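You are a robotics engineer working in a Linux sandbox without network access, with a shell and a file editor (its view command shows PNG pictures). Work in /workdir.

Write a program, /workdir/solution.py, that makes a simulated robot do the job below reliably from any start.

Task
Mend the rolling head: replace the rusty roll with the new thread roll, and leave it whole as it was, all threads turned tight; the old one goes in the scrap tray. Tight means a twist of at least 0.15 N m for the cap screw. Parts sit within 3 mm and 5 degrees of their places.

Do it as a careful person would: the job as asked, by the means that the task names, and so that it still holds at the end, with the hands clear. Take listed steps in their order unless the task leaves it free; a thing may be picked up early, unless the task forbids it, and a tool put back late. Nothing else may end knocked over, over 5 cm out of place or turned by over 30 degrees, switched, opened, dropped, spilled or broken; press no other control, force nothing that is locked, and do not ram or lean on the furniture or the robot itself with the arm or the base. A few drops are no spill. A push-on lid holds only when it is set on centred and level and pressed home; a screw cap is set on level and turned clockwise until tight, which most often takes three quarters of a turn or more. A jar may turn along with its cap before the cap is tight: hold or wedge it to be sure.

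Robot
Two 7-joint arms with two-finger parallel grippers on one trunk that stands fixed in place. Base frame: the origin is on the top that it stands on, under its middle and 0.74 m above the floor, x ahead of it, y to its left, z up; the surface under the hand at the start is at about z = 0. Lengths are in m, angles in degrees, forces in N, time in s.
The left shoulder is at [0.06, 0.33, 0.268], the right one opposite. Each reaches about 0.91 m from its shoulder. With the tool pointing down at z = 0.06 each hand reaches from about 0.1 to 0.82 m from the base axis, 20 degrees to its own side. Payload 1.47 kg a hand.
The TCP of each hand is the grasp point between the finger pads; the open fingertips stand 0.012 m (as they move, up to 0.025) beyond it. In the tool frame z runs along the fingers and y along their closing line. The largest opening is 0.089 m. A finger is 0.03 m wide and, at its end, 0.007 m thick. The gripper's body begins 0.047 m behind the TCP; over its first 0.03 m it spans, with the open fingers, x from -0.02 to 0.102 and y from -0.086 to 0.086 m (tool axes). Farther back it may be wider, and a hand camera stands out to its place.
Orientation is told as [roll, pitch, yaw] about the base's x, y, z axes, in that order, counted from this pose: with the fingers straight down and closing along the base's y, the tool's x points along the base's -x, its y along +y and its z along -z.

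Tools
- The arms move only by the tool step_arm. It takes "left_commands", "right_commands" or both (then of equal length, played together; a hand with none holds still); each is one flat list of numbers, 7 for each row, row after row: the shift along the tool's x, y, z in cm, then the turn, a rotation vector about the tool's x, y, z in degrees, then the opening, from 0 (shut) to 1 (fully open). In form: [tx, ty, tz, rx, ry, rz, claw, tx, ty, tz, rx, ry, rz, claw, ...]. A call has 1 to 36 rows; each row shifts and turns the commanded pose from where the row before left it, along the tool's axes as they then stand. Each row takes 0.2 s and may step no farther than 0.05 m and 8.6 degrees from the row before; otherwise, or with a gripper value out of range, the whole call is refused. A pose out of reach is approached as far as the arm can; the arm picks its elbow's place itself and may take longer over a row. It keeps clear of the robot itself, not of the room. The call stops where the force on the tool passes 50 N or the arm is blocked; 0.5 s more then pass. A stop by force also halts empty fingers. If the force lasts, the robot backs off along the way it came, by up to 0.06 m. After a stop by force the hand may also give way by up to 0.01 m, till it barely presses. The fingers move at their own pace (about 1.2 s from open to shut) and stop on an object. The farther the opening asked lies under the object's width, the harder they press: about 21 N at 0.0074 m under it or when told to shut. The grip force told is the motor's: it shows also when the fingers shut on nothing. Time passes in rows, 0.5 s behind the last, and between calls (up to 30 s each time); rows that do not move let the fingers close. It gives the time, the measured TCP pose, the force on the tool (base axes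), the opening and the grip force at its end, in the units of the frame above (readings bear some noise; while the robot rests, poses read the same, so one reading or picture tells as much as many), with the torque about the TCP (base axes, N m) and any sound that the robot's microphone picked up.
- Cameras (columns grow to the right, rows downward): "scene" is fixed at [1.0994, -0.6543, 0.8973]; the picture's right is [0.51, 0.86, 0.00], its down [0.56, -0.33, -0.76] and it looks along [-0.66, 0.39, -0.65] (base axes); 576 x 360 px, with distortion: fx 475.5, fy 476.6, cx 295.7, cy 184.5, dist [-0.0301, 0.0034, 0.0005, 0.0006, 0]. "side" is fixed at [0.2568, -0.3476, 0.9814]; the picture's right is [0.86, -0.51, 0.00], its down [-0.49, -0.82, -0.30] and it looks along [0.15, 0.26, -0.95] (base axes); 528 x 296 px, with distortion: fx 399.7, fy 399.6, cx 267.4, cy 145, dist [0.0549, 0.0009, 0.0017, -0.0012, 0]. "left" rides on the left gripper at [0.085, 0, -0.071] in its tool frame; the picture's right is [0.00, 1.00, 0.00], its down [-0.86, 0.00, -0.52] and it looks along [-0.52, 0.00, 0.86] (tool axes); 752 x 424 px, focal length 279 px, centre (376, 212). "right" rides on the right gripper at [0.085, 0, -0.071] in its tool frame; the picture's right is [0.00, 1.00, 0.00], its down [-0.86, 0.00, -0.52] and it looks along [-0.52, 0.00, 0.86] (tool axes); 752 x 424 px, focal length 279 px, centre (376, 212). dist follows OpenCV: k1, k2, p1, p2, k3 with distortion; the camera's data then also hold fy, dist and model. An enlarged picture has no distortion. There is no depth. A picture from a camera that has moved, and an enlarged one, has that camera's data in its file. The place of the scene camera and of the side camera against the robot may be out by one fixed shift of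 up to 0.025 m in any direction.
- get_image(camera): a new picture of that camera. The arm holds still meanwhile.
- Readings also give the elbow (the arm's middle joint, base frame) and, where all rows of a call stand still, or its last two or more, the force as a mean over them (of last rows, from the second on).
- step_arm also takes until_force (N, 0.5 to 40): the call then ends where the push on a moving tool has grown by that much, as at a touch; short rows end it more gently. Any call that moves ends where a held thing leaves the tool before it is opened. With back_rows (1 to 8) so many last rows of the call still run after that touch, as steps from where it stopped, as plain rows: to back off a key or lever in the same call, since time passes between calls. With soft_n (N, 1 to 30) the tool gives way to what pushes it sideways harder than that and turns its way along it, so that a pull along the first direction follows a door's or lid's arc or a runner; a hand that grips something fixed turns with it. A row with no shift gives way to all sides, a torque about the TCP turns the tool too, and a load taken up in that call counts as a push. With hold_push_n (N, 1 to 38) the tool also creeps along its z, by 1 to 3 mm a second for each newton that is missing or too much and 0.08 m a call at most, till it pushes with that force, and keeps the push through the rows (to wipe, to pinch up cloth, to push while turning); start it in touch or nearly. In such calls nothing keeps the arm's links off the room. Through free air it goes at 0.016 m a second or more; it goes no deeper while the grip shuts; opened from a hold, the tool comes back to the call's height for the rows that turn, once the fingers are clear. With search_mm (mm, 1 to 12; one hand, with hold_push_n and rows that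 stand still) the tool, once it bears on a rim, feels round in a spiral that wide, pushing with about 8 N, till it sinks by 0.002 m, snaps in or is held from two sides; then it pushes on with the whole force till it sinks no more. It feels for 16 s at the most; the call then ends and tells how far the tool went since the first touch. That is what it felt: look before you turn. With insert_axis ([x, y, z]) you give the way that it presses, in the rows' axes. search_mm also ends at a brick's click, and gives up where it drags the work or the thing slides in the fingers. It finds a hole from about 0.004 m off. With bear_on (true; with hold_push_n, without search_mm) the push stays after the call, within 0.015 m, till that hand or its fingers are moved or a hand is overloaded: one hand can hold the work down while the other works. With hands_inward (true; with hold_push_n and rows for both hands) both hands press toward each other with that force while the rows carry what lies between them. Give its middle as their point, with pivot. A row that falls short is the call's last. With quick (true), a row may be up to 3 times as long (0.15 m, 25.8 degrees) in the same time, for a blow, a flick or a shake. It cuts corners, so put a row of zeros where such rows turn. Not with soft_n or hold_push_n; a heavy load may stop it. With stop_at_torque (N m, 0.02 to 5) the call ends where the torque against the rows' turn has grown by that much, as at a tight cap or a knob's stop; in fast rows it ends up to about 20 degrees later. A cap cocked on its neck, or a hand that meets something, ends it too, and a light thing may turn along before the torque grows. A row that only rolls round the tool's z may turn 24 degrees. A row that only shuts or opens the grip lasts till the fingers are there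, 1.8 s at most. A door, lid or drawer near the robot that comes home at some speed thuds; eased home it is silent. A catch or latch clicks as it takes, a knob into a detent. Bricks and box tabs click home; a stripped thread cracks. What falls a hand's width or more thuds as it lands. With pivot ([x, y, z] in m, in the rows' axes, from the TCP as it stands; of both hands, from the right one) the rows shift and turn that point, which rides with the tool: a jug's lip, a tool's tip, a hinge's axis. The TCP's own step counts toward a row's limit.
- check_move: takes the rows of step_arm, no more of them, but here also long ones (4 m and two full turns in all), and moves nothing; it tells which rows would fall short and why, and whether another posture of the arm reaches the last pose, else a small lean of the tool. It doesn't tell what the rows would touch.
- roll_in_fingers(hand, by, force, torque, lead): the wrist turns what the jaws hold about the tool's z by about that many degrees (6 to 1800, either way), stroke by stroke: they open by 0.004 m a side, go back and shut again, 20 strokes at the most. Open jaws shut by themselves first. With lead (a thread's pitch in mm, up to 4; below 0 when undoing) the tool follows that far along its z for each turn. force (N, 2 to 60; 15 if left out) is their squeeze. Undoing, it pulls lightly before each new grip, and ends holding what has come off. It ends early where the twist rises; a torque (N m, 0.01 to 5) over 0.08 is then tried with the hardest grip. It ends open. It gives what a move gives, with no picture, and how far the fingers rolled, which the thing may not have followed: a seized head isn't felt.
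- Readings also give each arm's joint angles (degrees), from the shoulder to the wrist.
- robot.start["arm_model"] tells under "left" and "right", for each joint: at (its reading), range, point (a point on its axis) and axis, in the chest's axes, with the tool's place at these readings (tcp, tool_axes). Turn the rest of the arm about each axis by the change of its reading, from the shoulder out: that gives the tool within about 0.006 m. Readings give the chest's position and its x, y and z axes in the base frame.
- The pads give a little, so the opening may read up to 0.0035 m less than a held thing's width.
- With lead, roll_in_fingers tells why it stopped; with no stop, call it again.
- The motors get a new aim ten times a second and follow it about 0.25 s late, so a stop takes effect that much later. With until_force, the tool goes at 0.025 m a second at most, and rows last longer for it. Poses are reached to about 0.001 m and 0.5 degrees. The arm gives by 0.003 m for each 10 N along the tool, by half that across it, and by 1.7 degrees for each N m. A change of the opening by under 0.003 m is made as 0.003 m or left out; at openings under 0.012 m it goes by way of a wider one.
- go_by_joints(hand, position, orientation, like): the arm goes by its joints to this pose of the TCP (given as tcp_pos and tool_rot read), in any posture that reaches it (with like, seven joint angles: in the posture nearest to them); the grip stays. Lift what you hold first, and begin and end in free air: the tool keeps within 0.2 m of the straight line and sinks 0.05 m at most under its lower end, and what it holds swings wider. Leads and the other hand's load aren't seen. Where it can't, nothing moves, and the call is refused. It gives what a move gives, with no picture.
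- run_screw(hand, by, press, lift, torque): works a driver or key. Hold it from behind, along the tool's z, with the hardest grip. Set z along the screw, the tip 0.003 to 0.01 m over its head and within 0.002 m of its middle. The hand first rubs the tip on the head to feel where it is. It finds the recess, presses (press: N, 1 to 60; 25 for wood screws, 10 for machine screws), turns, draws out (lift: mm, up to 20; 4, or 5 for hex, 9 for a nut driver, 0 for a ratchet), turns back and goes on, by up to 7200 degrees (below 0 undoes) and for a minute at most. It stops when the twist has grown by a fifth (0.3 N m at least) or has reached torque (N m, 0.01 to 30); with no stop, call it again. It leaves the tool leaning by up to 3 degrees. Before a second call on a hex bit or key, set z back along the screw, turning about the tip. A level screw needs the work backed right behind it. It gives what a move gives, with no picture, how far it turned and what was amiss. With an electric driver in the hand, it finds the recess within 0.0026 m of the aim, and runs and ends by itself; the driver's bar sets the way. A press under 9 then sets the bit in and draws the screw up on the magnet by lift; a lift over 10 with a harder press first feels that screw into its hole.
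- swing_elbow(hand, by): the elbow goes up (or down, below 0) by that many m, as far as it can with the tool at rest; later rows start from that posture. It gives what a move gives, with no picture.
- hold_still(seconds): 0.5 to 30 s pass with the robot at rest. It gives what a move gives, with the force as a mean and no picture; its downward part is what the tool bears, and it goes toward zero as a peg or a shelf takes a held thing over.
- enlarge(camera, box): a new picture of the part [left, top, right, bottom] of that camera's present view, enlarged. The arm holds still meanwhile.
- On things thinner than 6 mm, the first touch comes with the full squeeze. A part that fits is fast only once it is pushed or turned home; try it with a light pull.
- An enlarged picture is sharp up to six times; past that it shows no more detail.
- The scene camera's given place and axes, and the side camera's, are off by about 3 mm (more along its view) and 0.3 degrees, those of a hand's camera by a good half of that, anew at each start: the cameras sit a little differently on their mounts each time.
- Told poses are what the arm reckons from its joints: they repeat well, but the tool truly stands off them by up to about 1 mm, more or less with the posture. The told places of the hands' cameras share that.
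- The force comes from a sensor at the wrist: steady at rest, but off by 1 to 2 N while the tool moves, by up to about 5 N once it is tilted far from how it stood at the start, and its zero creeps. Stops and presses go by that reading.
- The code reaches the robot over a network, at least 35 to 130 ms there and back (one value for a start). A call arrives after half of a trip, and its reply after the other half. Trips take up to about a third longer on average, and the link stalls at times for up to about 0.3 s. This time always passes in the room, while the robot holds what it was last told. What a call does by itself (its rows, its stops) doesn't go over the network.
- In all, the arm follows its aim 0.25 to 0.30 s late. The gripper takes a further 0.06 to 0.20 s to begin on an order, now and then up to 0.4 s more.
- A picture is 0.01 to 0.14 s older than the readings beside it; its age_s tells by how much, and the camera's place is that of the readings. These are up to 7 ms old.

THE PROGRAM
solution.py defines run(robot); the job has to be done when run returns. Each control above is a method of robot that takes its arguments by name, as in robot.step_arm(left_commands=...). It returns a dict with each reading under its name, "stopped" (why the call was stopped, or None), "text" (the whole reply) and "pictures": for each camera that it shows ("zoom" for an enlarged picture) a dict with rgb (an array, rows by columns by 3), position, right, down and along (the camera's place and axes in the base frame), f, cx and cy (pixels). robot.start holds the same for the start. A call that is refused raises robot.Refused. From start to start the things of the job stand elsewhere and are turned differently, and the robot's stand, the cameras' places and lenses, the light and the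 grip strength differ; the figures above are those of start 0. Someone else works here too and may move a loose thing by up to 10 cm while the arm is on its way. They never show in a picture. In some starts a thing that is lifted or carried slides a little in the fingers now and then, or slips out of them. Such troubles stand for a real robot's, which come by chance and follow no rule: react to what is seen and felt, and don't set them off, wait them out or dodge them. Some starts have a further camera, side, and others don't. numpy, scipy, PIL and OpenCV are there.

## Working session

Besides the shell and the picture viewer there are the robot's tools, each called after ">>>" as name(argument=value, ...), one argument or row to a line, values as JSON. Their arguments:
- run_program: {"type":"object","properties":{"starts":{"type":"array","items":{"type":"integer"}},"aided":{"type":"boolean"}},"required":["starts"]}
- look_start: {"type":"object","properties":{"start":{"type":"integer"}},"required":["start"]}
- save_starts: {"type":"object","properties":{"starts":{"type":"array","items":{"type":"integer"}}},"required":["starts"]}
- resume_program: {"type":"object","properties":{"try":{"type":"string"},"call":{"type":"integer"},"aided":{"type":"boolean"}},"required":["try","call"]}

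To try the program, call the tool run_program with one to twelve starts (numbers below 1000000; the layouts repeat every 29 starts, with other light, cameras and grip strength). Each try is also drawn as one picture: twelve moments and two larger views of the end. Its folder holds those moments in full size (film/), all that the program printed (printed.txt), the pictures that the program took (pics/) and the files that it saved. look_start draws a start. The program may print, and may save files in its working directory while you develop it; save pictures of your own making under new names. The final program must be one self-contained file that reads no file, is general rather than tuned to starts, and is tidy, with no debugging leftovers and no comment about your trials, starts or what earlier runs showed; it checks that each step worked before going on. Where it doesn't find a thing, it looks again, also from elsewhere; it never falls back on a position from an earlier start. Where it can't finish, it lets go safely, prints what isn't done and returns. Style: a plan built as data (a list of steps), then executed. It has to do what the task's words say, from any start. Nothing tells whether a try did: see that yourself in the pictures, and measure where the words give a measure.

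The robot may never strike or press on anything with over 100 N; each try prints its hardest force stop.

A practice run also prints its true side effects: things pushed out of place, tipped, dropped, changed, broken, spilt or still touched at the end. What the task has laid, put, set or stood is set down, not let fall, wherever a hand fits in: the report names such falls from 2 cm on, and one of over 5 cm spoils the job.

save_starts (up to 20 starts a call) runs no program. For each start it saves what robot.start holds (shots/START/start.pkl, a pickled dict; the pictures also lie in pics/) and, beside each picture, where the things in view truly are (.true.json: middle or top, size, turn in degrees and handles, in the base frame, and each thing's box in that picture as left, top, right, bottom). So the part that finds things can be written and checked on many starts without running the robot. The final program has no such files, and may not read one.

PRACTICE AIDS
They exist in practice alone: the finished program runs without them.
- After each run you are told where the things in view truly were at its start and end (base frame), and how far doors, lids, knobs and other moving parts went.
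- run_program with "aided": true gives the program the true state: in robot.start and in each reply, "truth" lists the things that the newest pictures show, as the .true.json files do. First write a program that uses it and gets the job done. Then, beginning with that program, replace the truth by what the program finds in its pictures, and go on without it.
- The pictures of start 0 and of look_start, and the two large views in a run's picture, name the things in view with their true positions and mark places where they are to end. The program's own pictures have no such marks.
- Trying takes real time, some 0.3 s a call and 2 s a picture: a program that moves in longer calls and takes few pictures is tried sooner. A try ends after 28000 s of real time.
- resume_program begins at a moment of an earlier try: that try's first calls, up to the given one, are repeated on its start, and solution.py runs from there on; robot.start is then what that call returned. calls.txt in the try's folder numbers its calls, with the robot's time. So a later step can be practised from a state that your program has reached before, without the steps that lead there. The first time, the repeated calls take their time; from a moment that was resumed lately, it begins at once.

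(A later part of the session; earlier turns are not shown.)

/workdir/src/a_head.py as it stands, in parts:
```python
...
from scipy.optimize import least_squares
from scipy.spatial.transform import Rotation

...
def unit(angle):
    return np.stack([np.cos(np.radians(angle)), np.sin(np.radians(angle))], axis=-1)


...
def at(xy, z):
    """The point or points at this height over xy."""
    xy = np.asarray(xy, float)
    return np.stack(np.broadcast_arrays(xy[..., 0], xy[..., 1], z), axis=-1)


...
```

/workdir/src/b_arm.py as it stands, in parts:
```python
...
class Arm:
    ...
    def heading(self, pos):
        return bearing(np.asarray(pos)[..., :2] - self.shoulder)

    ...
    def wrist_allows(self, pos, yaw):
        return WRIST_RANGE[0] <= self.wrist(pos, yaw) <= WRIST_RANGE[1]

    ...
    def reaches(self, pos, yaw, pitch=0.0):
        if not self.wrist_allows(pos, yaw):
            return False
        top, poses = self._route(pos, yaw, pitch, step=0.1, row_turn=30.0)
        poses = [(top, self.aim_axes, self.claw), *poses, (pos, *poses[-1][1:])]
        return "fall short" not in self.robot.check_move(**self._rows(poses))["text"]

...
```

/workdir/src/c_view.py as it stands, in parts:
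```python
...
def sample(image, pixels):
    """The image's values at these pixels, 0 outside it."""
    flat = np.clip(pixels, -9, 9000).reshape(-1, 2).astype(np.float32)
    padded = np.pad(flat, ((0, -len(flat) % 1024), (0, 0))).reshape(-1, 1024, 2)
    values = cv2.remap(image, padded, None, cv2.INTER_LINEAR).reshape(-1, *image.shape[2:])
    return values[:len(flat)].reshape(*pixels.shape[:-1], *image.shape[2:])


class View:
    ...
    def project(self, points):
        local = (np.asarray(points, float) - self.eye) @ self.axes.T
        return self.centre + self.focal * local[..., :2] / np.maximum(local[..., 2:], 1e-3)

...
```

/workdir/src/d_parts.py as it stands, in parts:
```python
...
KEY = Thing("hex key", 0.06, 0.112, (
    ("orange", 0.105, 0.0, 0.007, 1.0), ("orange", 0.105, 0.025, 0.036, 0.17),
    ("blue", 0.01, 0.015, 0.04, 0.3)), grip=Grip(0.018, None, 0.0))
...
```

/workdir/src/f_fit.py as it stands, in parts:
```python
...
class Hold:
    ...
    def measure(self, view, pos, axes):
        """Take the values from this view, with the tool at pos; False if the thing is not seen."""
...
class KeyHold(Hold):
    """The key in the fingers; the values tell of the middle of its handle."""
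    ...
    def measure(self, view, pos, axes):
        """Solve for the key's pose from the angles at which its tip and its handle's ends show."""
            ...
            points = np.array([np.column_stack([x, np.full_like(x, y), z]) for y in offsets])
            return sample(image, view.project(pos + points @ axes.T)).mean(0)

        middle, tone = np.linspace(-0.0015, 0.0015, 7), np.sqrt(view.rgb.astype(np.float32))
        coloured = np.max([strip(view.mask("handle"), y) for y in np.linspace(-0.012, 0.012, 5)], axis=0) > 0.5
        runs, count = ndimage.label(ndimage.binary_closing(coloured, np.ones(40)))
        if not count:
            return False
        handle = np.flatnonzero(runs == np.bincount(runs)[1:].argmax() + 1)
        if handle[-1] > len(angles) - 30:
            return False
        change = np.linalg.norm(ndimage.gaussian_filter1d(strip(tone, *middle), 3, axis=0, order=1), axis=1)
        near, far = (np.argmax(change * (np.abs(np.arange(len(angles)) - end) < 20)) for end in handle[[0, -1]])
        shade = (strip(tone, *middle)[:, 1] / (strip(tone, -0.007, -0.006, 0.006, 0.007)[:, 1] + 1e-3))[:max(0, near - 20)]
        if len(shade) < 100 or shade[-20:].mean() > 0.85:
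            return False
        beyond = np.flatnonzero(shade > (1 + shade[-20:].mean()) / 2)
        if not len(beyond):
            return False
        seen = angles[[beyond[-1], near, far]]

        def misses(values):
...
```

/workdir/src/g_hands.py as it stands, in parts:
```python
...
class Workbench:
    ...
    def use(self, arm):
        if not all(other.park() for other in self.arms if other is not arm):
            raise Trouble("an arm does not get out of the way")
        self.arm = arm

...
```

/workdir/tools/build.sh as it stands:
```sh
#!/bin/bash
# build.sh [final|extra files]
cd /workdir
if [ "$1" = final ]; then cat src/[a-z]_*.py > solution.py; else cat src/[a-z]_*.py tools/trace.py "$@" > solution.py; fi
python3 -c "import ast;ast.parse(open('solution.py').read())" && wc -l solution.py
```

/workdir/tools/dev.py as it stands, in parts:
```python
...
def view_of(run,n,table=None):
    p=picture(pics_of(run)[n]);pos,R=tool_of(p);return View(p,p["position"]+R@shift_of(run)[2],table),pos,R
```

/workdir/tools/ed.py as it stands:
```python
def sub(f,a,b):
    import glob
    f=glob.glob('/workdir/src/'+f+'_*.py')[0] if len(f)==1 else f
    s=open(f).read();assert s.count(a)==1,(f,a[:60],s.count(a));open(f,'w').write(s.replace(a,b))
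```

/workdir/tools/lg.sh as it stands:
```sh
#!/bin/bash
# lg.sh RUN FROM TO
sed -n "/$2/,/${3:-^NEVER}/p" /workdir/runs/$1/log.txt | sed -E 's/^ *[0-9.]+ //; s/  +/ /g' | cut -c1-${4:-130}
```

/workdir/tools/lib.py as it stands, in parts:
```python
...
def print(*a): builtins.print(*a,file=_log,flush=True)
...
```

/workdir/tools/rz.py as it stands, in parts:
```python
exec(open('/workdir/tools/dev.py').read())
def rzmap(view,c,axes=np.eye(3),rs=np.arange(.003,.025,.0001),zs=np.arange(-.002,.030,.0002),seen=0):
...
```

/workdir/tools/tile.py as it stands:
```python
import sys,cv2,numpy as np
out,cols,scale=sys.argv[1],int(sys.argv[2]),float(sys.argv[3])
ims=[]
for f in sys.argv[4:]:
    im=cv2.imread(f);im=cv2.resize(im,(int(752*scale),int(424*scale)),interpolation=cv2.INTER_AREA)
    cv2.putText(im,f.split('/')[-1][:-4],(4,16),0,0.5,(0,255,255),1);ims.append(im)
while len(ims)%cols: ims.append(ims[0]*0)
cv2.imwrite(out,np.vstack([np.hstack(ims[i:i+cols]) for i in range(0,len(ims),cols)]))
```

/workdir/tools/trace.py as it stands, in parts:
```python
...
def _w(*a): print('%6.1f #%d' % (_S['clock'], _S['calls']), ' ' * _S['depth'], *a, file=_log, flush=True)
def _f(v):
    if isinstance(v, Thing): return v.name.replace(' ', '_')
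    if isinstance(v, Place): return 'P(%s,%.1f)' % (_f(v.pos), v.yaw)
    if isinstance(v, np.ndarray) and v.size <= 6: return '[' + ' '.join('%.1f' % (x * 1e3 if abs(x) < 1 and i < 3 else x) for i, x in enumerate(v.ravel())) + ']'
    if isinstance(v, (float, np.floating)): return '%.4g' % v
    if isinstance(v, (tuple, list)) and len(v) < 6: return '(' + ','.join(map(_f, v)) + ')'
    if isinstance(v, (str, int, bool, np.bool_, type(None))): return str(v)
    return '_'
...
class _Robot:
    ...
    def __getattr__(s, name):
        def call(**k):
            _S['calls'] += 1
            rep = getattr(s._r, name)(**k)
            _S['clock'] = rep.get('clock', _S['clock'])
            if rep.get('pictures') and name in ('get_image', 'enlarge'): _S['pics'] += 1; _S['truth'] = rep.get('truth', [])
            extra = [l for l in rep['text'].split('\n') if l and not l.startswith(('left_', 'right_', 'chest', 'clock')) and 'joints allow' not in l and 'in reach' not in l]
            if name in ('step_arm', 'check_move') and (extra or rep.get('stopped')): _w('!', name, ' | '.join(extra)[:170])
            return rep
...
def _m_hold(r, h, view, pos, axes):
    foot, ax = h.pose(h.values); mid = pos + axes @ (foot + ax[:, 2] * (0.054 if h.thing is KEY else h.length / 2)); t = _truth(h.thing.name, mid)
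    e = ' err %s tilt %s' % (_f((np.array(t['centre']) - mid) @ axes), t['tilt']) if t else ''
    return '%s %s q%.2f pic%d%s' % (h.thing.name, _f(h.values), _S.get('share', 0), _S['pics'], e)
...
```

```bash
cd /workdir; for s in 1 7 11 13 14 18 21 22; do echo "=== $s"; tools/lg.sh 020_start$s "== lift the front" "== spin cap screw 1" 120 | grep -E "==|measure|!|search|False|None" | sed -E 's/measure -> True/m/; s/ q[0-9.]+ pic[0-9]+//; s/ err.*//' | awk '/==/{printf "\n%s", $0; next} {sub(/^#[0-9]+ /,""); printf " |%s", $0}' | sed -E 's/(front plate|rusty roll|new roll|washer) \[/[/g' | cut -c1-330; echo; done
```

```text
=== 1

#114 == lift the front plate off |m [8.0 0.1 12.0 0.5 -0.0]
#122 == lay the front plate aside |m [8.1 -0.1 11.9 0.1 0.2] |m [8.1 -0.1 11.9 0.3 0.3]
#132 == lay the washer aside |m [-0.8 0.2 20.8 -0.4 -0.0] |m [-0.7 0.3 20.8 0.1 -0.0] |! step_arm stopped in row 7 (right hand): the held thing left the tool; the commanded pose is now the measured one |lower [298.0 -394.0 0.0],194.9,0.012 -> None  |try_to_set_down -> False 
#146 == put the rusty roll in the scrap tray |m [1.0 0.2 1.0 0.2 -0.0] |m [1.3 0.2 0.7 0.5 -0.0] |m [1.6 -0.2 0.5 0.7 -0.0] |m [0.9 0.0 0.6 -0.4 -0.0] |! step_arm stopped in row 5 (right hand): the force on the tool changed by as much as was asked; the commanded pose
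#175 == put the new roll on |m [-0.3 -0.0 0.2 0.1 -0.0] |m [-0.3 0.0 0.1 0.3 -0.0] |m [-0.4 0.1 0.3 0.1 -0.0]
#200 == put the washer on |m [-1.2 0.2 21.0 0.0 -0.0] |m [-1.4 0.2 21.0 -0.2 0.0] |m [-1.4 0.2 21.0 -0.2 0.0]
#225 == put the front plate on |m [8.2 -0.1 11.7 0.3 -0.2] |m [7.9 0.2 11.6 0.0 -0.3] |m [8.0 0.3 11.5 0.2 -0.3]
#250 == spin cap screw 1 in

=== 7

#114 == lift the front plate off |m [8.2 -0.1 11.0 0.2 0.3]
#122 == lay the front plate aside |m [8.5 -0.2 11.1 0.2 0.4] |m [8.4 -0.4 11.2 0.4 0.3]
#132 == lay the washer aside |m [-0.7 -0.2 21.1 0.1 -0.0] |m [-0.3 -0.2 21.2 0.5 0.0] |m [-0.4 -0.3 21.3 0.3 0.0]
#150 == put the rusty roll in the scrap tray |m [1.2 -0.2 -0.2 -1.9 0.0] |m [1.3 -0.3 -0.2 -1.8 0.0] |m [0.2 -0.4 -0.1 -0.5 -0.0] |m [0.4 -0.3 0.0 -0.6 -0.0]
#177 == put the new roll on |! check_move right hand would fall short: row 5 (row 5: joint 2, 4 at its end (1 is at the shoulder); short by 0.04 |! check_move right hand would fall short: row 5 (row 5: joint 2, 4 at its end (1 is at the shoulder); short by 0.04 |! check_move right hand would fall short: row 5 (row 5: joint 2, 4 
#228 == put the washer on |m [-1.1 -0.3 21.0 0.1 -0.0] |m [-1.3 -0.2 20.8 0.1 -0.0] |m [-1.2 -0.0 20.7 0.1 -0.0]
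#253 == put the front plate on |m [8.1 -0.2 11.0 0.2 -0.1] |m [8.0 -0.3 10.9 0.1 -0.3] |m [7.9 -0.2 10.7 0.1 -0.3]
#278 == spin cap screw 1 in

=== 11

#117 == lift the front plate off |m [7.9 -0.1 11.0 0.2 -0.1]
#125 == lay the front plate aside |m [8.0 -0.1 10.9 -0.0 -0.0] |m [8.1 -0.2 11.0 0.3 -0.0]
#135 == lay the washer aside |m [-1.3 -0.2 20.2 0.2 -0.0] |m [-0.9 -0.0 19.9 0.5 -0.0] |m [-1.2 -0.1 20.2 0.2 0.0]
#153 == put the rusty roll in the scrap tray |m [0.1 -0.2 0.4 0.3 -0.0] |m [0.4 -0.2 2.6 0.5 -0.0] |m [0.3 -0.1 2.4 0.4 -0.0] |m [0.2 -0.2 2.4 0.0 -0.0]
#180 == put the new roll on |m [-0.2 -0.1 -0.1 0.2 0.0] |m [-0.2 -0.1 -0.1 0.3 -0.0] |m [-0.3 -0.1 -0.0 0.2 -0.0]
#205 == put the washer on |m [-0.5 -0.2 20.3 0.2 0.0] |m [-0.7 -0.1 20.3 0.2 0.0] |m [-0.7 -0.1 20.4 0.3 0.0]
#230 == put the front plate on |m [7.8 -0.2 11.3 0.2 -0.1] |m [7.8 -0.0 11.4 0.1 -0.1] |m [7.8 -0.3 11.5 0.3 -0.1]
#255 == spin cap screw 1 in

=== 13

#117 == lift the front plate off |m [8.3 -0.2 11.2 0.1 0.1]
#125 == lay the front plate aside |m [8.3 -0.2 11.2 0.1 0.1] |m [8.3 -0.2 11.1 0.1 0.1]
#135 == lay the washer aside |m [0.2 -0.1 20.6 0.0 -0.0] |m [0.5 -0.1 20.7 0.2 -0.0] |m [0.3 -0.2 20.9 -0.0 -0.0]
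#153 == put the rusty roll in the scrap tray |m [0.0 -0.1 1.0 -0.1 -0.0] |m [-0.2 -0.1 0.8 -0.4 -0.0] |m [0.1 -0.4 3.3 0.0 -0.0] |m [-0.1 -0.3 3.6 -0.2 -0.0]
#180 == put the new roll on |m [0.1 -0.2 0.9 -0.1 -0.0] |m [0.1 0.1 1.0 -0.1 -0.0] |m [0.2 -0.0 1.0 0.0 -0.0]
#205 == put the washer on |m [-0.0 -0.2 22.5 0.3 -0.0] |! step_arm heard: thud | stopped in row 1 (left hand): the held thing left the tool; the commanded pose is now the  |fit_rise -> None |fit_rise -> None |fit_rise -> None |is_seated washer -> False  |try_to_take -> False  |m [-0.1 -0.2 20.8 0.2 -0.0] |m [-0.2 -0.2 20.3 0.3 0
#255 == put the front plate on |m [8.5 -0.3 11.3 0.0 0.2] |m [8.4 -0.1 11.1 -0.1 0.2] |m [8.4 -0.2 11.2 0.0 0.2]
#280 == spin cap screw 1 in

=== 14

#114 == lift the front plate off |m [8.6 -0.0 11.6 0.2 -0.0]
#122 == lay the front plate aside |m [8.8 -0.3 11.8 -0.0 0.1] |m [8.9 -0.2 11.7 0.3 0.1]
#132 == lay the washer aside |m [-0.4 -0.1 21.0 0.0 0.0] |m [0.2 0.1 20.9 0.6 0.0] |m [-0.1 0.0 21.1 0.1 0.0]
#150 == put the rusty roll in the scrap tray |m [0.9 -0.0 0.6 0.0 -0.0] |m [1.6 -0.1 3.0 -1.7 -0.0] |m [1.6 0.0 3.2 -1.8 -0.0] |m [0.7 -0.1 3.1 -0.3 -0.0]
#178 == put the new roll on |! check_move right hand would fall short: row 6 (row 6: joint 2, 4 at its end (1 is at the shoulder); short by 0.06 |! check_move right hand would fall short: row 6 (row 6: joint 2, 4 at its end (1 is at the shoulder); short by 0.06 |! check_move right hand would fall short: row 6 (row 6: joint 2, 4 
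#238 == put the washer on |m [-0.1 -0.0 20.8 0.4 0.0] |m [-0.3 -0.1 20.6 0.4 -0.0] |m [-0.3 -0.1 20.6 0.4 0.0]
#263 == put the front plate on |m [8.6 -0.2 12.2 0.0 -0.0] |m [8.3 -0.0 12.2 0.0 -0.0] |m [8.4 -0.2 12.1 0.0 -0.2]
#288 == spin cap screw 1 in

=== 18

#115 == lift the front plate off |m [8.0 -0.1 11.6 0.1 -0.1]
#123 == lay the front plate aside |m [8.1 0.1 11.7 0.1 -0.2] |m [8.0 0.0 11.6 0.0 -0.2]
#133 == lay the washer aside |m [-0.5 -0.2 21.3 -0.0 -0.0] |m [-0.2 0.1 21.3 0.2 -0.0] |m [-0.3 -0.1 21.4 0.2 -0.0]
#151 == put the rusty roll in the scrap tray |m [0.3 -0.2 1.3 0.0 0.0] |m [0.3 -0.3 1.3 -0.0 0.0] |m [0.3 -0.1 1.2 -0.1 0.0] |m [0.2 -0.1 1.2 -0.2 0.0]
#178 == put the new roll on |! check_move right hand would fall short: row 5 (row 5: joint 2, 4 at its end (1 is at the shoulder); short by 0.04 |! check_move right hand would fall short: row 5 (row 5: joint 2, 4 at its end (1 is at the shoulder); short by 0.04 |! check_move right hand would fall short: row 5 (row 5: joint 2, 4 
#230 == put the washer on |try_to_take -> False  |try_to_take -> False  |m [-0.2 -0.1 19.7 0.3 -0.0] |m [-0.1 -0.1 19.7 0.5 -0.0] |m [-0.2 -0.2 19.7 0.5 -0.0]
#270 == put the front plate on |m [8.2 -0.1 11.8 -0.1 -0.0] |m [8.2 -0.4 11.8 0.1 0.1] |m [8.2 -0.3 11.8 0.1 0.0]
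#295 == spin cap screw 1 in

=== 21

#115 == lift the front plate off |m [8.9 -0.0 11.6 -0.1 -0.4]
#123 == lay the front plate aside |m [8.9 -0.0 11.6 -0.4 -0.3] |m [8.9 -0.0 11.7 -0.2 -0.3]
#133 == lay the washer aside |m [0.1 -0.1 21.1 -0.2 -0.0] |m [0.3 0.1 20.8 -0.0 -0.0] |m [0.2 -0.0 21.2 -0.3 -0.0]
#151 == put the rusty roll in the scrap tray |m [0.7 -0.1 0.6 0.0 -0.0] |m [0.9 -0.2 0.6 0.1 0.0] |m [0.8 -0.0 0.6 0.2 0.0] |m [0.8 -0.0 0.6 -0.1 0.0]
#178 == put the new roll on |m [-0.0 -0.2 0.2 -0.1 0.0] |m [-0.0 -0.1 0.3 -0.0 -0.0] |m [-0.1 -0.1 0.2 -0.1 -0.0]
#203 == put the washer on |m [0.3 0.0 20.0 -0.3 0.0] |m [0.2 0.0 19.9 -0.1 0.0] |m [0.4 -0.1 20.0 -0.0 0.0]
#228 == put the front plate on |m [8.5 -0.1 11.7 -0.3 -0.1] |m [8.6 -0.0 11.7 -0.3 -0.1] |m [8.5 -0.2 11.6 -0.4 -0.1]
#253 == spin cap screw 1 in

=== 22

#117 == lift the front plate off |m [8.0 -0.3 11.4 0.3 0.1]
#125 == lay the front plate aside |m [8.1 -0.1 11.4 0.2 0.0] |m [8.1 0.2 11.4 0.3 0.0]
#135 == lay the washer aside |m [0.1 -0.1 20.5 0.1 0.0] |m [0.4 0.1 20.4 0.4 0.0] |m [0.2 0.2 20.7 0.1 0.0]
#153 == put the rusty roll in the scrap tray |m [-0.1 -0.1 1.1 -0.0 0.0] |m [0.1 -0.2 1.3 0.2 0.0] |m [-0.0 0.0 1.2 0.1 0.0] |m [-0.0 -0.1 1.1 -0.1 0.0]
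#180 == put the new roll on |! step_arm left hand out of reach, approached as far as the arm can: row 10 (row 10: the arm would meet the robot's |try_to_take -> False  |try_to_take -> False  |m [1.0 -0.0 1.7 0.2 0.0] |m [1.5 -0.3 2.1 -1.5 0.0] |m [1.1 -0.2 1.9 0.3 0.0] |! step_arm stopped in row 12 (left hand): the force on the 
#226 == put the washer on |m [-0.2 0.0 20.1 0.5 -0.0] |m [-0.4 -0.0 19.9 0.4 -0.0] |m [-0.4 -0.2 20.0 0.4 -0.0]
#251 == put the front plate on |m [8.5 0.1 11.6 0.5 0.2] |m [8.3 -0.4 11.6 0.4 0.2] |m [8.5 -0.3 11.6 0.5 0.2]
#276 == spin cap screw 1 in
```

```bash
cd /workdir; tools/lg.sh 020_start22 "== put the new roll" "== put the washer" 220; echo; tools/lg.sh 020_start18 "== put the washer on" "measure" 160; echo;  tools/lg.sh 020_start13 "== put the washer on" "== put the front" 160 | head -24; python3 tools/tile.py view/t.png 2 0.8 runs/020_start1/pics/{417,429,449,451}_zoom.png
```

```text
#180 == put the new roll on
#180 > try_to_take new_roll
#181 choose_grip new_roll -> (-3.258,0) 
#184 sighting (_),new_roll -> [205.8 233.3] pic29
#186 fit_standing new_roll,[205.8 233.3 0.0],0.008 -> P([206.6 233.5 0.0],-0.0) q0.91 pic30 true [207.0 233.0 0.0] tilt 0
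#188 ! step_arm left hand out of reach, approached as far as the arm can: row 10 (row 10: the arm would meet the robot's body; short by 0.004 m and 0.0 degrees)
#188 feel [206.6 233.5 26.6] miss [0.3 -0.4 4.3] dF [0.1 0.1 0.1] gap 60.4
#190 try_to_take -> False 
#190 > try_to_take new_roll
#191 choose_grip new_roll -> (-3.351,0) 
#194 sighting (_),new_roll -> [205.8 233.3] pic31
#196 fit_standing new_roll,[205.8 233.3 0.0],0.008 -> P([206.9 233.3 0.2],0.0) q0.91 pic32 true [207.0 233.0 0.0] tilt 0
#198 feel [206.9 233.3 26.7] miss [-0.4 0.2 2.3] dF [ 0.2 -0.2 0.1] gap 60.4
#200 try_to_take -> False 
#200 > try_to_take new_roll
#201 choose_grip new_roll -> (-3.369,0) 
#204 sighting (_),new_roll -> [205.8 233.3] pic33
#206 fit_standing new_roll,[205.8 233.3 0.0],0.008 -> P([206.9 233.4 0.3],-0.0) q0.91 pic34 true [207.0 233.0 0.0] tilt 0
#208 feel [206.9 233.4 26.9] miss [0.1 0.3 1.0] dF [-0.1 -0.1 0.1] gap 60.4
#210 feel [206.9 233.4 41.9] miss [0.5 1.0 1.7] dF [-0.1 -0.2 -2.8] gap 45.6
#211 measure -> True new roll [1.0 -0.0 1.7 0.2 0.0] q0.90 pic35 err [-0.6 -0.4 -0.1] tilt 0
#211 try_to_take -> True 
#215 measure -> True new roll [1.5 -0.3 2.1 -1.5 0.0] q0.72 pic36 err [-0.6 0.3 -0.5] tilt 0
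#217 feel [295.2 199.7 116.1] miss [0.2 0.2 0.8] dF [ 0.1 -0.1 0.1] gap 45.6
#218 measure -> True new roll [1.1 -0.2 1.9 0.3 0.0] q0.86 pic37 err [-0.4 0.4 0.0] tilt 2
#220 feel [295.6 199.4 104.9] miss [0.4 0.1 1.2] dF [-0.5 -0.8 0.5] gap 45.6
#221 ! step_arm stopped in row 12 (left hand): the force on the tool changed by as much as was asked; the commanded pose now lies on the row's line, as far along as the tool got
#221 feel [295.5 199.3 70.4] miss [0.1 0.0 1.6] dF [-0.1 -0.5 0. ] gap 45.6
#221 lower [296.5 198.8 44.0],135.1,0.044,(0.033) -> 0.0001023 
#226 fit_rise -> 0.0009887 q0.68 pic38
#226 is_seated new_roll -> True 
#226 == put the washer on

#230 == put the washer on
#230 > try_to_take washer
#231 choose_grip washer -> (341.3,0) 
#234 sighting (_),washer -> [241.0 -169.0] pic40
#236 fit_standing washer,[241.0 -169.0 0.0],0.008 -> P([242.5 -169.4 -0.6],0.0) q0.93 pic41 true [242.0 -170.0 0.0] tilt 0
#238 feel [242.5 -169.4 25.5] miss [-0.4 0.2 -0.3] dF [0.2 0.2 0. ] gap 44.4
#241 try_to_take -> False 
#241 > try_to_take washer
#242 choose_grip washer -> (341.4,0) 
#245 sighting (_),washer -> [153.3 -152.7] pic42
#245 try_to_take -> False 
#245 > try_to_take washer
#246 choose_grip washer -> (242.2,0) 
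#249 sighting (_),washer -> [153.3 -151.3] pic43
#251 fit_standing washer,[153.3 -151.3 0.0],0.008 -> P([153.4 -152.2 -0.8],-0.0) q0.94 pic44 true [153.0 -153.0 0.0] tilt 0
#253 feel [153.4 -152.2 25.3] miss [-0.1 -0.3 -0.5] dF [-0.2 0.4 0.7] gap 43.3
#255 feel [153.4 -152.2 40.3] miss [-0.1 -0.2 -0.3] dF [0. 0.2 0.2] gap 29.5
#256 measure -> True washer [-0.2 -0.1 19.7 0.3 -0.0] q0.97 pic45 err [1.0 0.5 -0.7] tilt 0

#205 == put the washer on
#205 > try_to_take washer
#206 choose_grip washer -> (-47.11,0) 
#209 sighting (_),washer -> [113.0 94.0] pic35
#211 fit_standing washer,[113.0 94.0 0.0],0.008 -> P([113.4 93.0 -0.2],0.0) q0.88 pic36 true [114.0 93.0 0.0] tilt 0
#213 feel [113.4 93.0 25.9] miss [0.3 -0.2 0.5] dF [0.3 0. 0. ] gap 44.4
#215 feel [113.4 93.0 40.9] miss [0.4 -0.1 0.6] dF [ 0.3 -0.2 -0.5] gap 30.0
#216 measure -> True washer [-0.0 -0.2 22.5 0.3 -0.0] q0.96 pic37 err [-0.0 0.4 -1.0] tilt 0
#216 try_to_take -> True 
#219 ! step_arm heard: thud | stopped in row 1 (left hand): the held thing left the tool; the commanded pose is now the measured one
#222 fit_rise -> None q0.18 pic38
#224 fit_rise -> None q0.23 pic39
#226 fit_rise -> None q0.19 pic40
#226 is_seated washer -> False 
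#226 > try_to_take washer
#227 choose_grip washer -> (-47.2,0) 
#230 sighting (_),washer -> [130.7 106.7] pic41
#230 try_to_take -> False 
#230 > try_to_take washer
#231 choose_grip washer -> (-27.44,0) 
#234 sighting (_),washer -> [130.7 106.7] pic42
#236 fit_standing washer,[130.7 106.7 0.0],0.008 -> P([131.7 106.1 -0.3],0.0) q0.90 pic43 true [132.0 106.0 0.0] tilt 180
#238 feel [131.7 106.1 25.8] miss [0.5 0.3 0.1] dF [0.2 0.2 0.3] gap 44.4
#240 feel [131.7 106.1 40.8] miss [0.0 0.3 0.8] dF [ 0. 0.1 -0.2] gap 29.7
```

View /workdir/view/t.png

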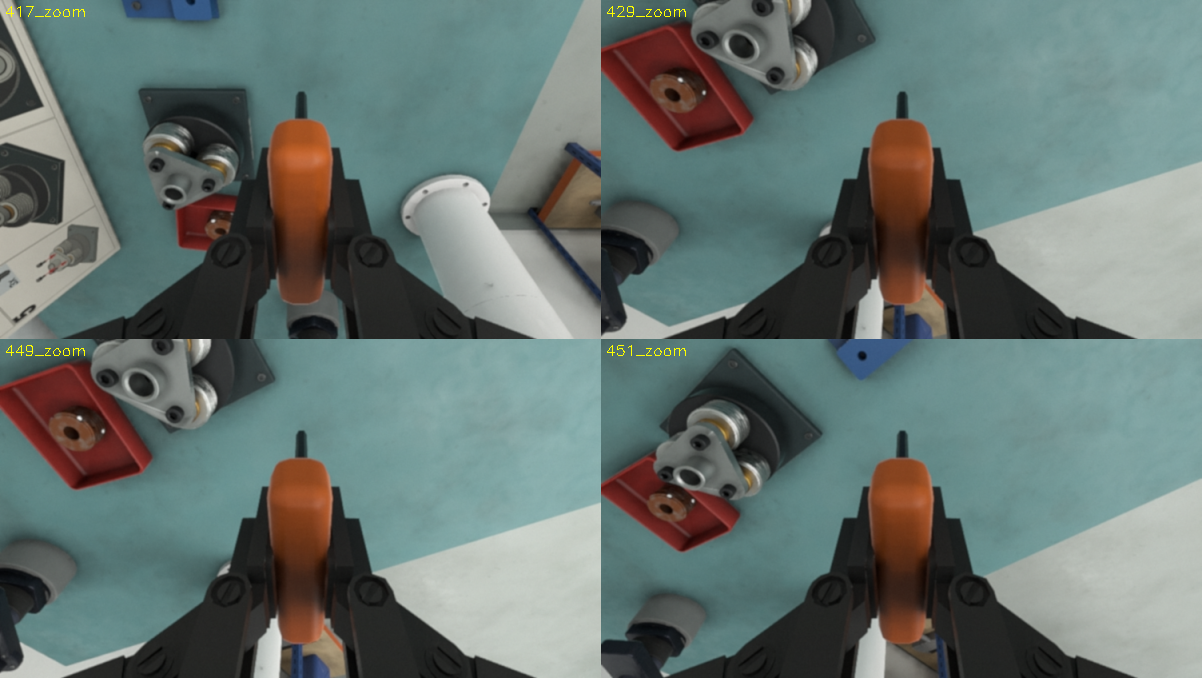

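```bash
cd /workdir; cat tools/ed.py; cat > /tmp/k.py <<'E'
exec(open('tools/dev.py').read())
import matplotlib; matplotlib.use('Agg'); import matplotlib.pyplot as plt
fig,ax=plt.subplots(4,2,figsize=(12,8))
for a,(run,n) in zip(ax.flat,[('020_start1',52),('020_start1',54),('020_start1',55),('020_start1',51),('020_start7',58),('020_start13',60),('020_start21',53),('020_start22',58)]):
    view,pos,axes=view_of(run,n)
    eye = ((view.eye - pos) @ axes)[[0, 2]]
    angles = np.arange(8.0, 68.0, 0.03)
    x, z = (eye + 0.18 * unit(90 + angles)).T
    def strip(image, *offsets):
        points = np.array([np.column_stack([x, np.full_like(x, y), z]) for y in offsets])
        return sample(image, view.project(pos + points @ axes.T)).mean(0)
    middle, tone = np.linspace(-0.0015, 0.0015, 7), np.sqrt(view.rgb.astype(np.float32))
    change = np.linalg.norm(ndimage.gaussian_filter1d(strip(tone, *middle), 3, axis=0, order=1), axis=1)
    a.plot(angles,change); a.set_title(f'{run} {n}',fontsize=8)
plt.tight_layout(); plt.savefig('view/t.png',dpi=80)
E
python3 /tmp/k.py
```

```text
def sub(f,a,b):
    import glob
    f=glob.glob('/workdir/src/'+f+'_*.py')[0] if len(f)==1 else f
    s=open(f).read();assert s.count(a)==1,(f,a[:60],s.count(a));open(f,'w').write(s.replace(a,b))Traceback (most recent call last):
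  File "/tmp/k.py", line 2, in <module>
    import matplotlib; matplotlib.use('Agg'); import matplotlib.pyplot as plt
    ^^^^^^^^^^^^^^^^^
ModuleNotFoundError: No module named 'matplotlib'
```

View /workdir/view/t.png

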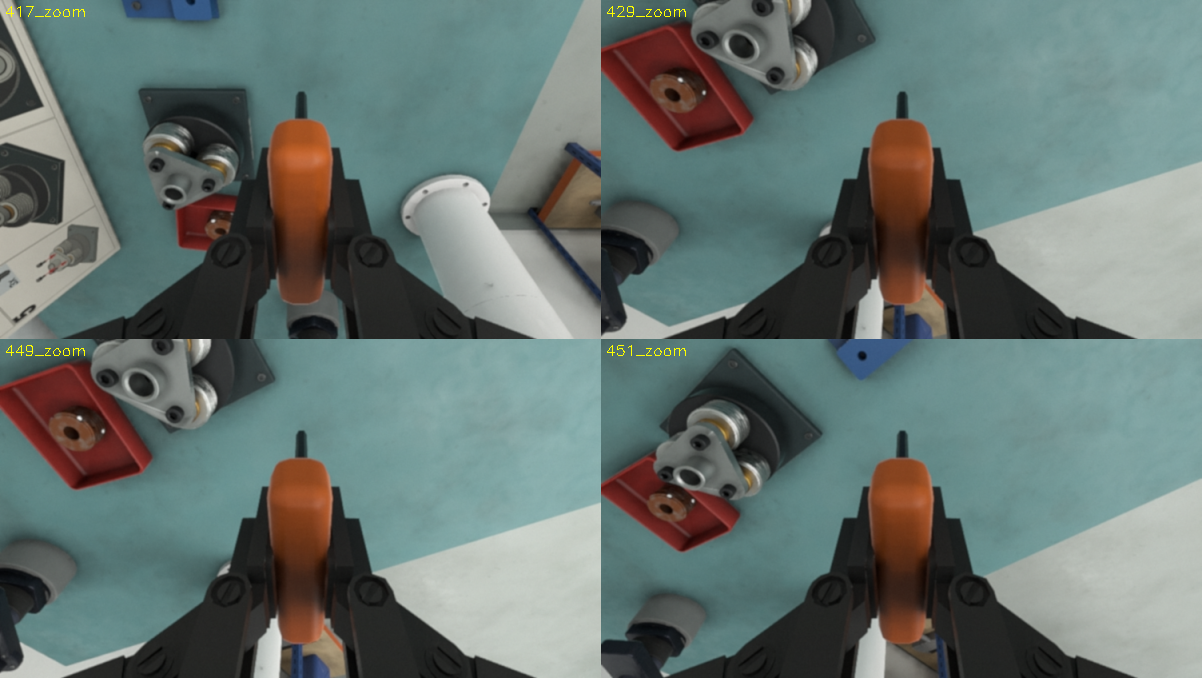

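```bash
cd /workdir; cat > /tmp/k.py <<'E'
exec(open('tools/dev.py').read())
from scipy.signal import find_peaks
for (run,n) in [('020_start1',52),('020_start1',54),('020_start1',55),('020_start1',51),('020_start7',58),('020_start13',60),('020_start21',53),('020_start22',58),('020_start14',60),('020_start18',62),('020_start11',53)]:
    view,pos,axes=view_of(run,n)
    eye = ((view.eye - pos) @ axes)[[0, 2]]
    angles = np.arange(8.0, 68.0, 0.03)
    x, z = (eye + 0.18 * unit(90 + angles)).T
    def strip(image, *offsets):
        points = np.array([np.column_stack([x, np.full_like(x, y), z]) for y in offsets])
        return sample(image, view.project(pos + points @ axes.T)).mean(0)
    middle, tone = np.linspace(-0.0015, 0.0015, 7), np.sqrt(view.rgb.astype(np.float32))
    change = np.linalg.norm(ndimage.gaussian_filter1d(strip(tone, *middle), 3, axis=0, order=1), axis=1)
    p,_=find_peaks(change,prominence=0.04)
    print(run,n,' '.join('%.1f:%.2f'%(angles[i],change[i]) for i in p))
E
python3 /tmp/k.py
```

```text
020_start1 52 9.3:2.31 26.2:0.55 31.4:0.54 31.9:0.21 41.2:0.06 58.5:0.06 64.0:0.39 64.8:0.07
020_start1 54 9.3:2.39 26.3:0.57 31.4:0.55 31.9:0.22 36.9:0.04 41.3:0.06 58.5:0.05 63.9:0.33 65.7:0.17
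020_start1 55 9.3:2.04 10.8:0.05 26.3:0.60 31.4:0.56 31.9:0.22 41.3:0.07 52.8:0.05 58.6:0.05 63.9:0.26 65.0:0.23
020_start1 51 9.3:2.33 26.2:0.47 31.4:0.54 41.2:0.06 63.7:0.37 64.0:0.22 65.7:0.58 66.6:0.08 67.3:0.12
020_start7 58 11.6:1.52 12.0:0.08 12.6:0.06 15.3:0.24 16.5:0.07 26.2:1.01 30.3:0.05 31.6:0.95 31.9:0.35 40.0:0.05 40.8:0.07 41.5:0.05 58.7:0.05 63.0:0.44 67.0:0.60
020_start13 60 10.3:2.62 11.4:0.13 12.0:0.28 25.8:0.09 26.1:1.65 31.3:1.49 31.6:0.44 36.5:0.05 40.8:0.07 54.3:0.05 63.6:0.69 67.4:0.06 67.6:0.05 67.8:0.68
020_start21 53 10.2:2.33 25.8:0.96 30.3:0.82 30.7:0.38 39.7:0.06 63.0:0.58 67.1:0.35
020_start22 58 10.4:2.07 25.9:0.97 30.8:1.04 31.0:0.40 35.9:0.05 40.0:0.06 62.8:0.46 67.1:0.20
020_start14 60 8.5:1.72 26.5:0.70 32.3:0.69 32.7:0.28 64.8:0.38
020_start18 62 10.1:2.16 26.2:0.89 31.3:1.10 31.7:0.47 40.8:0.09 50.4:0.05 63.7:0.60
020_start11 53 26.2:0.58 31.2:0.65 31.6:0.31 64.0:0.28
```

```bash
cd /workdir; python3 - <<'E'
exec(open('tools/ed.py').read())
sub('f','''        handle = np.flatnonzero(runs == np.bincount(runs)[1:].argmax() + 1)
        if handle[-1] > len(angles) - 30:
            return False
        change = np.linalg.norm(ndimage.gaussian_filter1d(strip(tone, *middle), 3, axis=0, order=1), axis=1)
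        near, far = (np.argmax(change * (np.abs(np.arange(len(angles)) - end) < 20)) for end in handle[[0, -1]])
''','''        handle = angles[runs == np.bincount(runs)[1:].argmax() + 1]
        change = np.linalg.norm(ndimage.gaussian_filter1d(strip(tone, *middle), 3, axis=0, order=1), axis=1)
        near = np.argmax(change * (np.abs(angles - handle[0]) < 0.6))
        ends, _ = find_peaks(change * (angles > angles[near] + 12), height=0.25 * change[near])
        if not len(ends):
            return False
        far = ends[0]
''')
sub('a','from scipy.spatial','from scipy.signal import find_peaks\nfrom scipy.spatial')
sub('b','''        if not self.wrist_allows(pos, yaw):
            return False
        top,''','''        """Can the hand get there, and a little lower and nearer to its shoulder?"""
        if not self.wrist_allows(pos, yaw):
            return False
        pos = pos - at(0.005 * unit(self.heading(pos)), 0.005)
        top,''')
sub('tools/trace.py','''            extra = [''','''            if 'left the tool' in str(rep.get('stopped')): _S['lost'] = 8
            if name in ('get_image', 'enlarge') and _S.get('lost'):
                _S['lost'] -= 1
                for t in _S['truth']:
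                    if 'centre' in t and _S.get('held', '#') in t['name']: _w('truth', t['name'][:12], _f(np.array(t['centre'])), 'tilt', t['tilt'], 'pic%d' % _S['pics'])
            extra = [''')
sub('tools/trace.py','''    foot, ax = h.pose''','''    _S['held'] = h.thing.name.split()[-1]; _S['lost'] = 0
    foot, ax = h.pose''')
E
cat > /tmp/k.py <<'E'
exec(open('tools/dev.py').read())
for s in (1,7,11,13,14,18,21,22):
  run=f'020_start{s}'
  for m in re.finditer(r'hex key \[(.*?)\] q\S+ pic(\d+) err \[(.*?)\]',open(f'runs/{run}/log.txt').read()):
    view,pos,axes=view_of(run,int(m[2])); h=KeyHold(KEY,np.array([0,0,-.004,0,0.]))
    ok=h.measure(view,pos,axes); old=np.array(m[1].split(),float)
    d=h.values[[0,2]]*1e3-old[[0,2]]
    if not ok or np.abs(d).max()>0.3: print(run,m[2],ok,np.round(h.values[[0,2]]*1e3,1),old,m[3])
E
python3 /tmp/k.py; tools/build.sh
```

```text
020_start1 51 True [ 1.2 -2.9] [ 1.4  0.  -2.6  0.2  0. ] -0.2 0.1 -1.0
020_start1 52 True [ 1.2 -2.9] [  8.9   0.  -15.3  -0.6   0. ] -7.0 0.1 12.2
020_start1 54 True [ 1.2 -2.9] [ 1.5  0.  -3.3 -0.1  0. ] -0.1 0.1 0.3
020_start1 55 True [ 1.2 -2.9] [  5.7   0.  -10.   -0.3   0. ] -3.6 0.2 6.4
020_start1 57 True [1.2 0. ] [  7.7   0.  -11.1  -1.1   0. ] -5.4 -0.3 11.0
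020_start7 57 True [ 0.  -4.3] [ 0.2  0.  -3.9  0.4  0. ] -0.7 -0.7 -0.1
020_start18 61 True [ 1.  -4.4] [ 1.4  0.  -5.1  0.   0. ] 0.3 0.8 0.5
020_start21 54 True [ 1.4 -4. ] [ 2.   0.  -4.8 -0.1  0. ] -0.2 0.1 0.3
020_start22 59 True [ 0.2 -4.3] [ 0.4  0.  -3.9  0.4  0. ] -0.3 0.7 0.0
1517 solution.py
```

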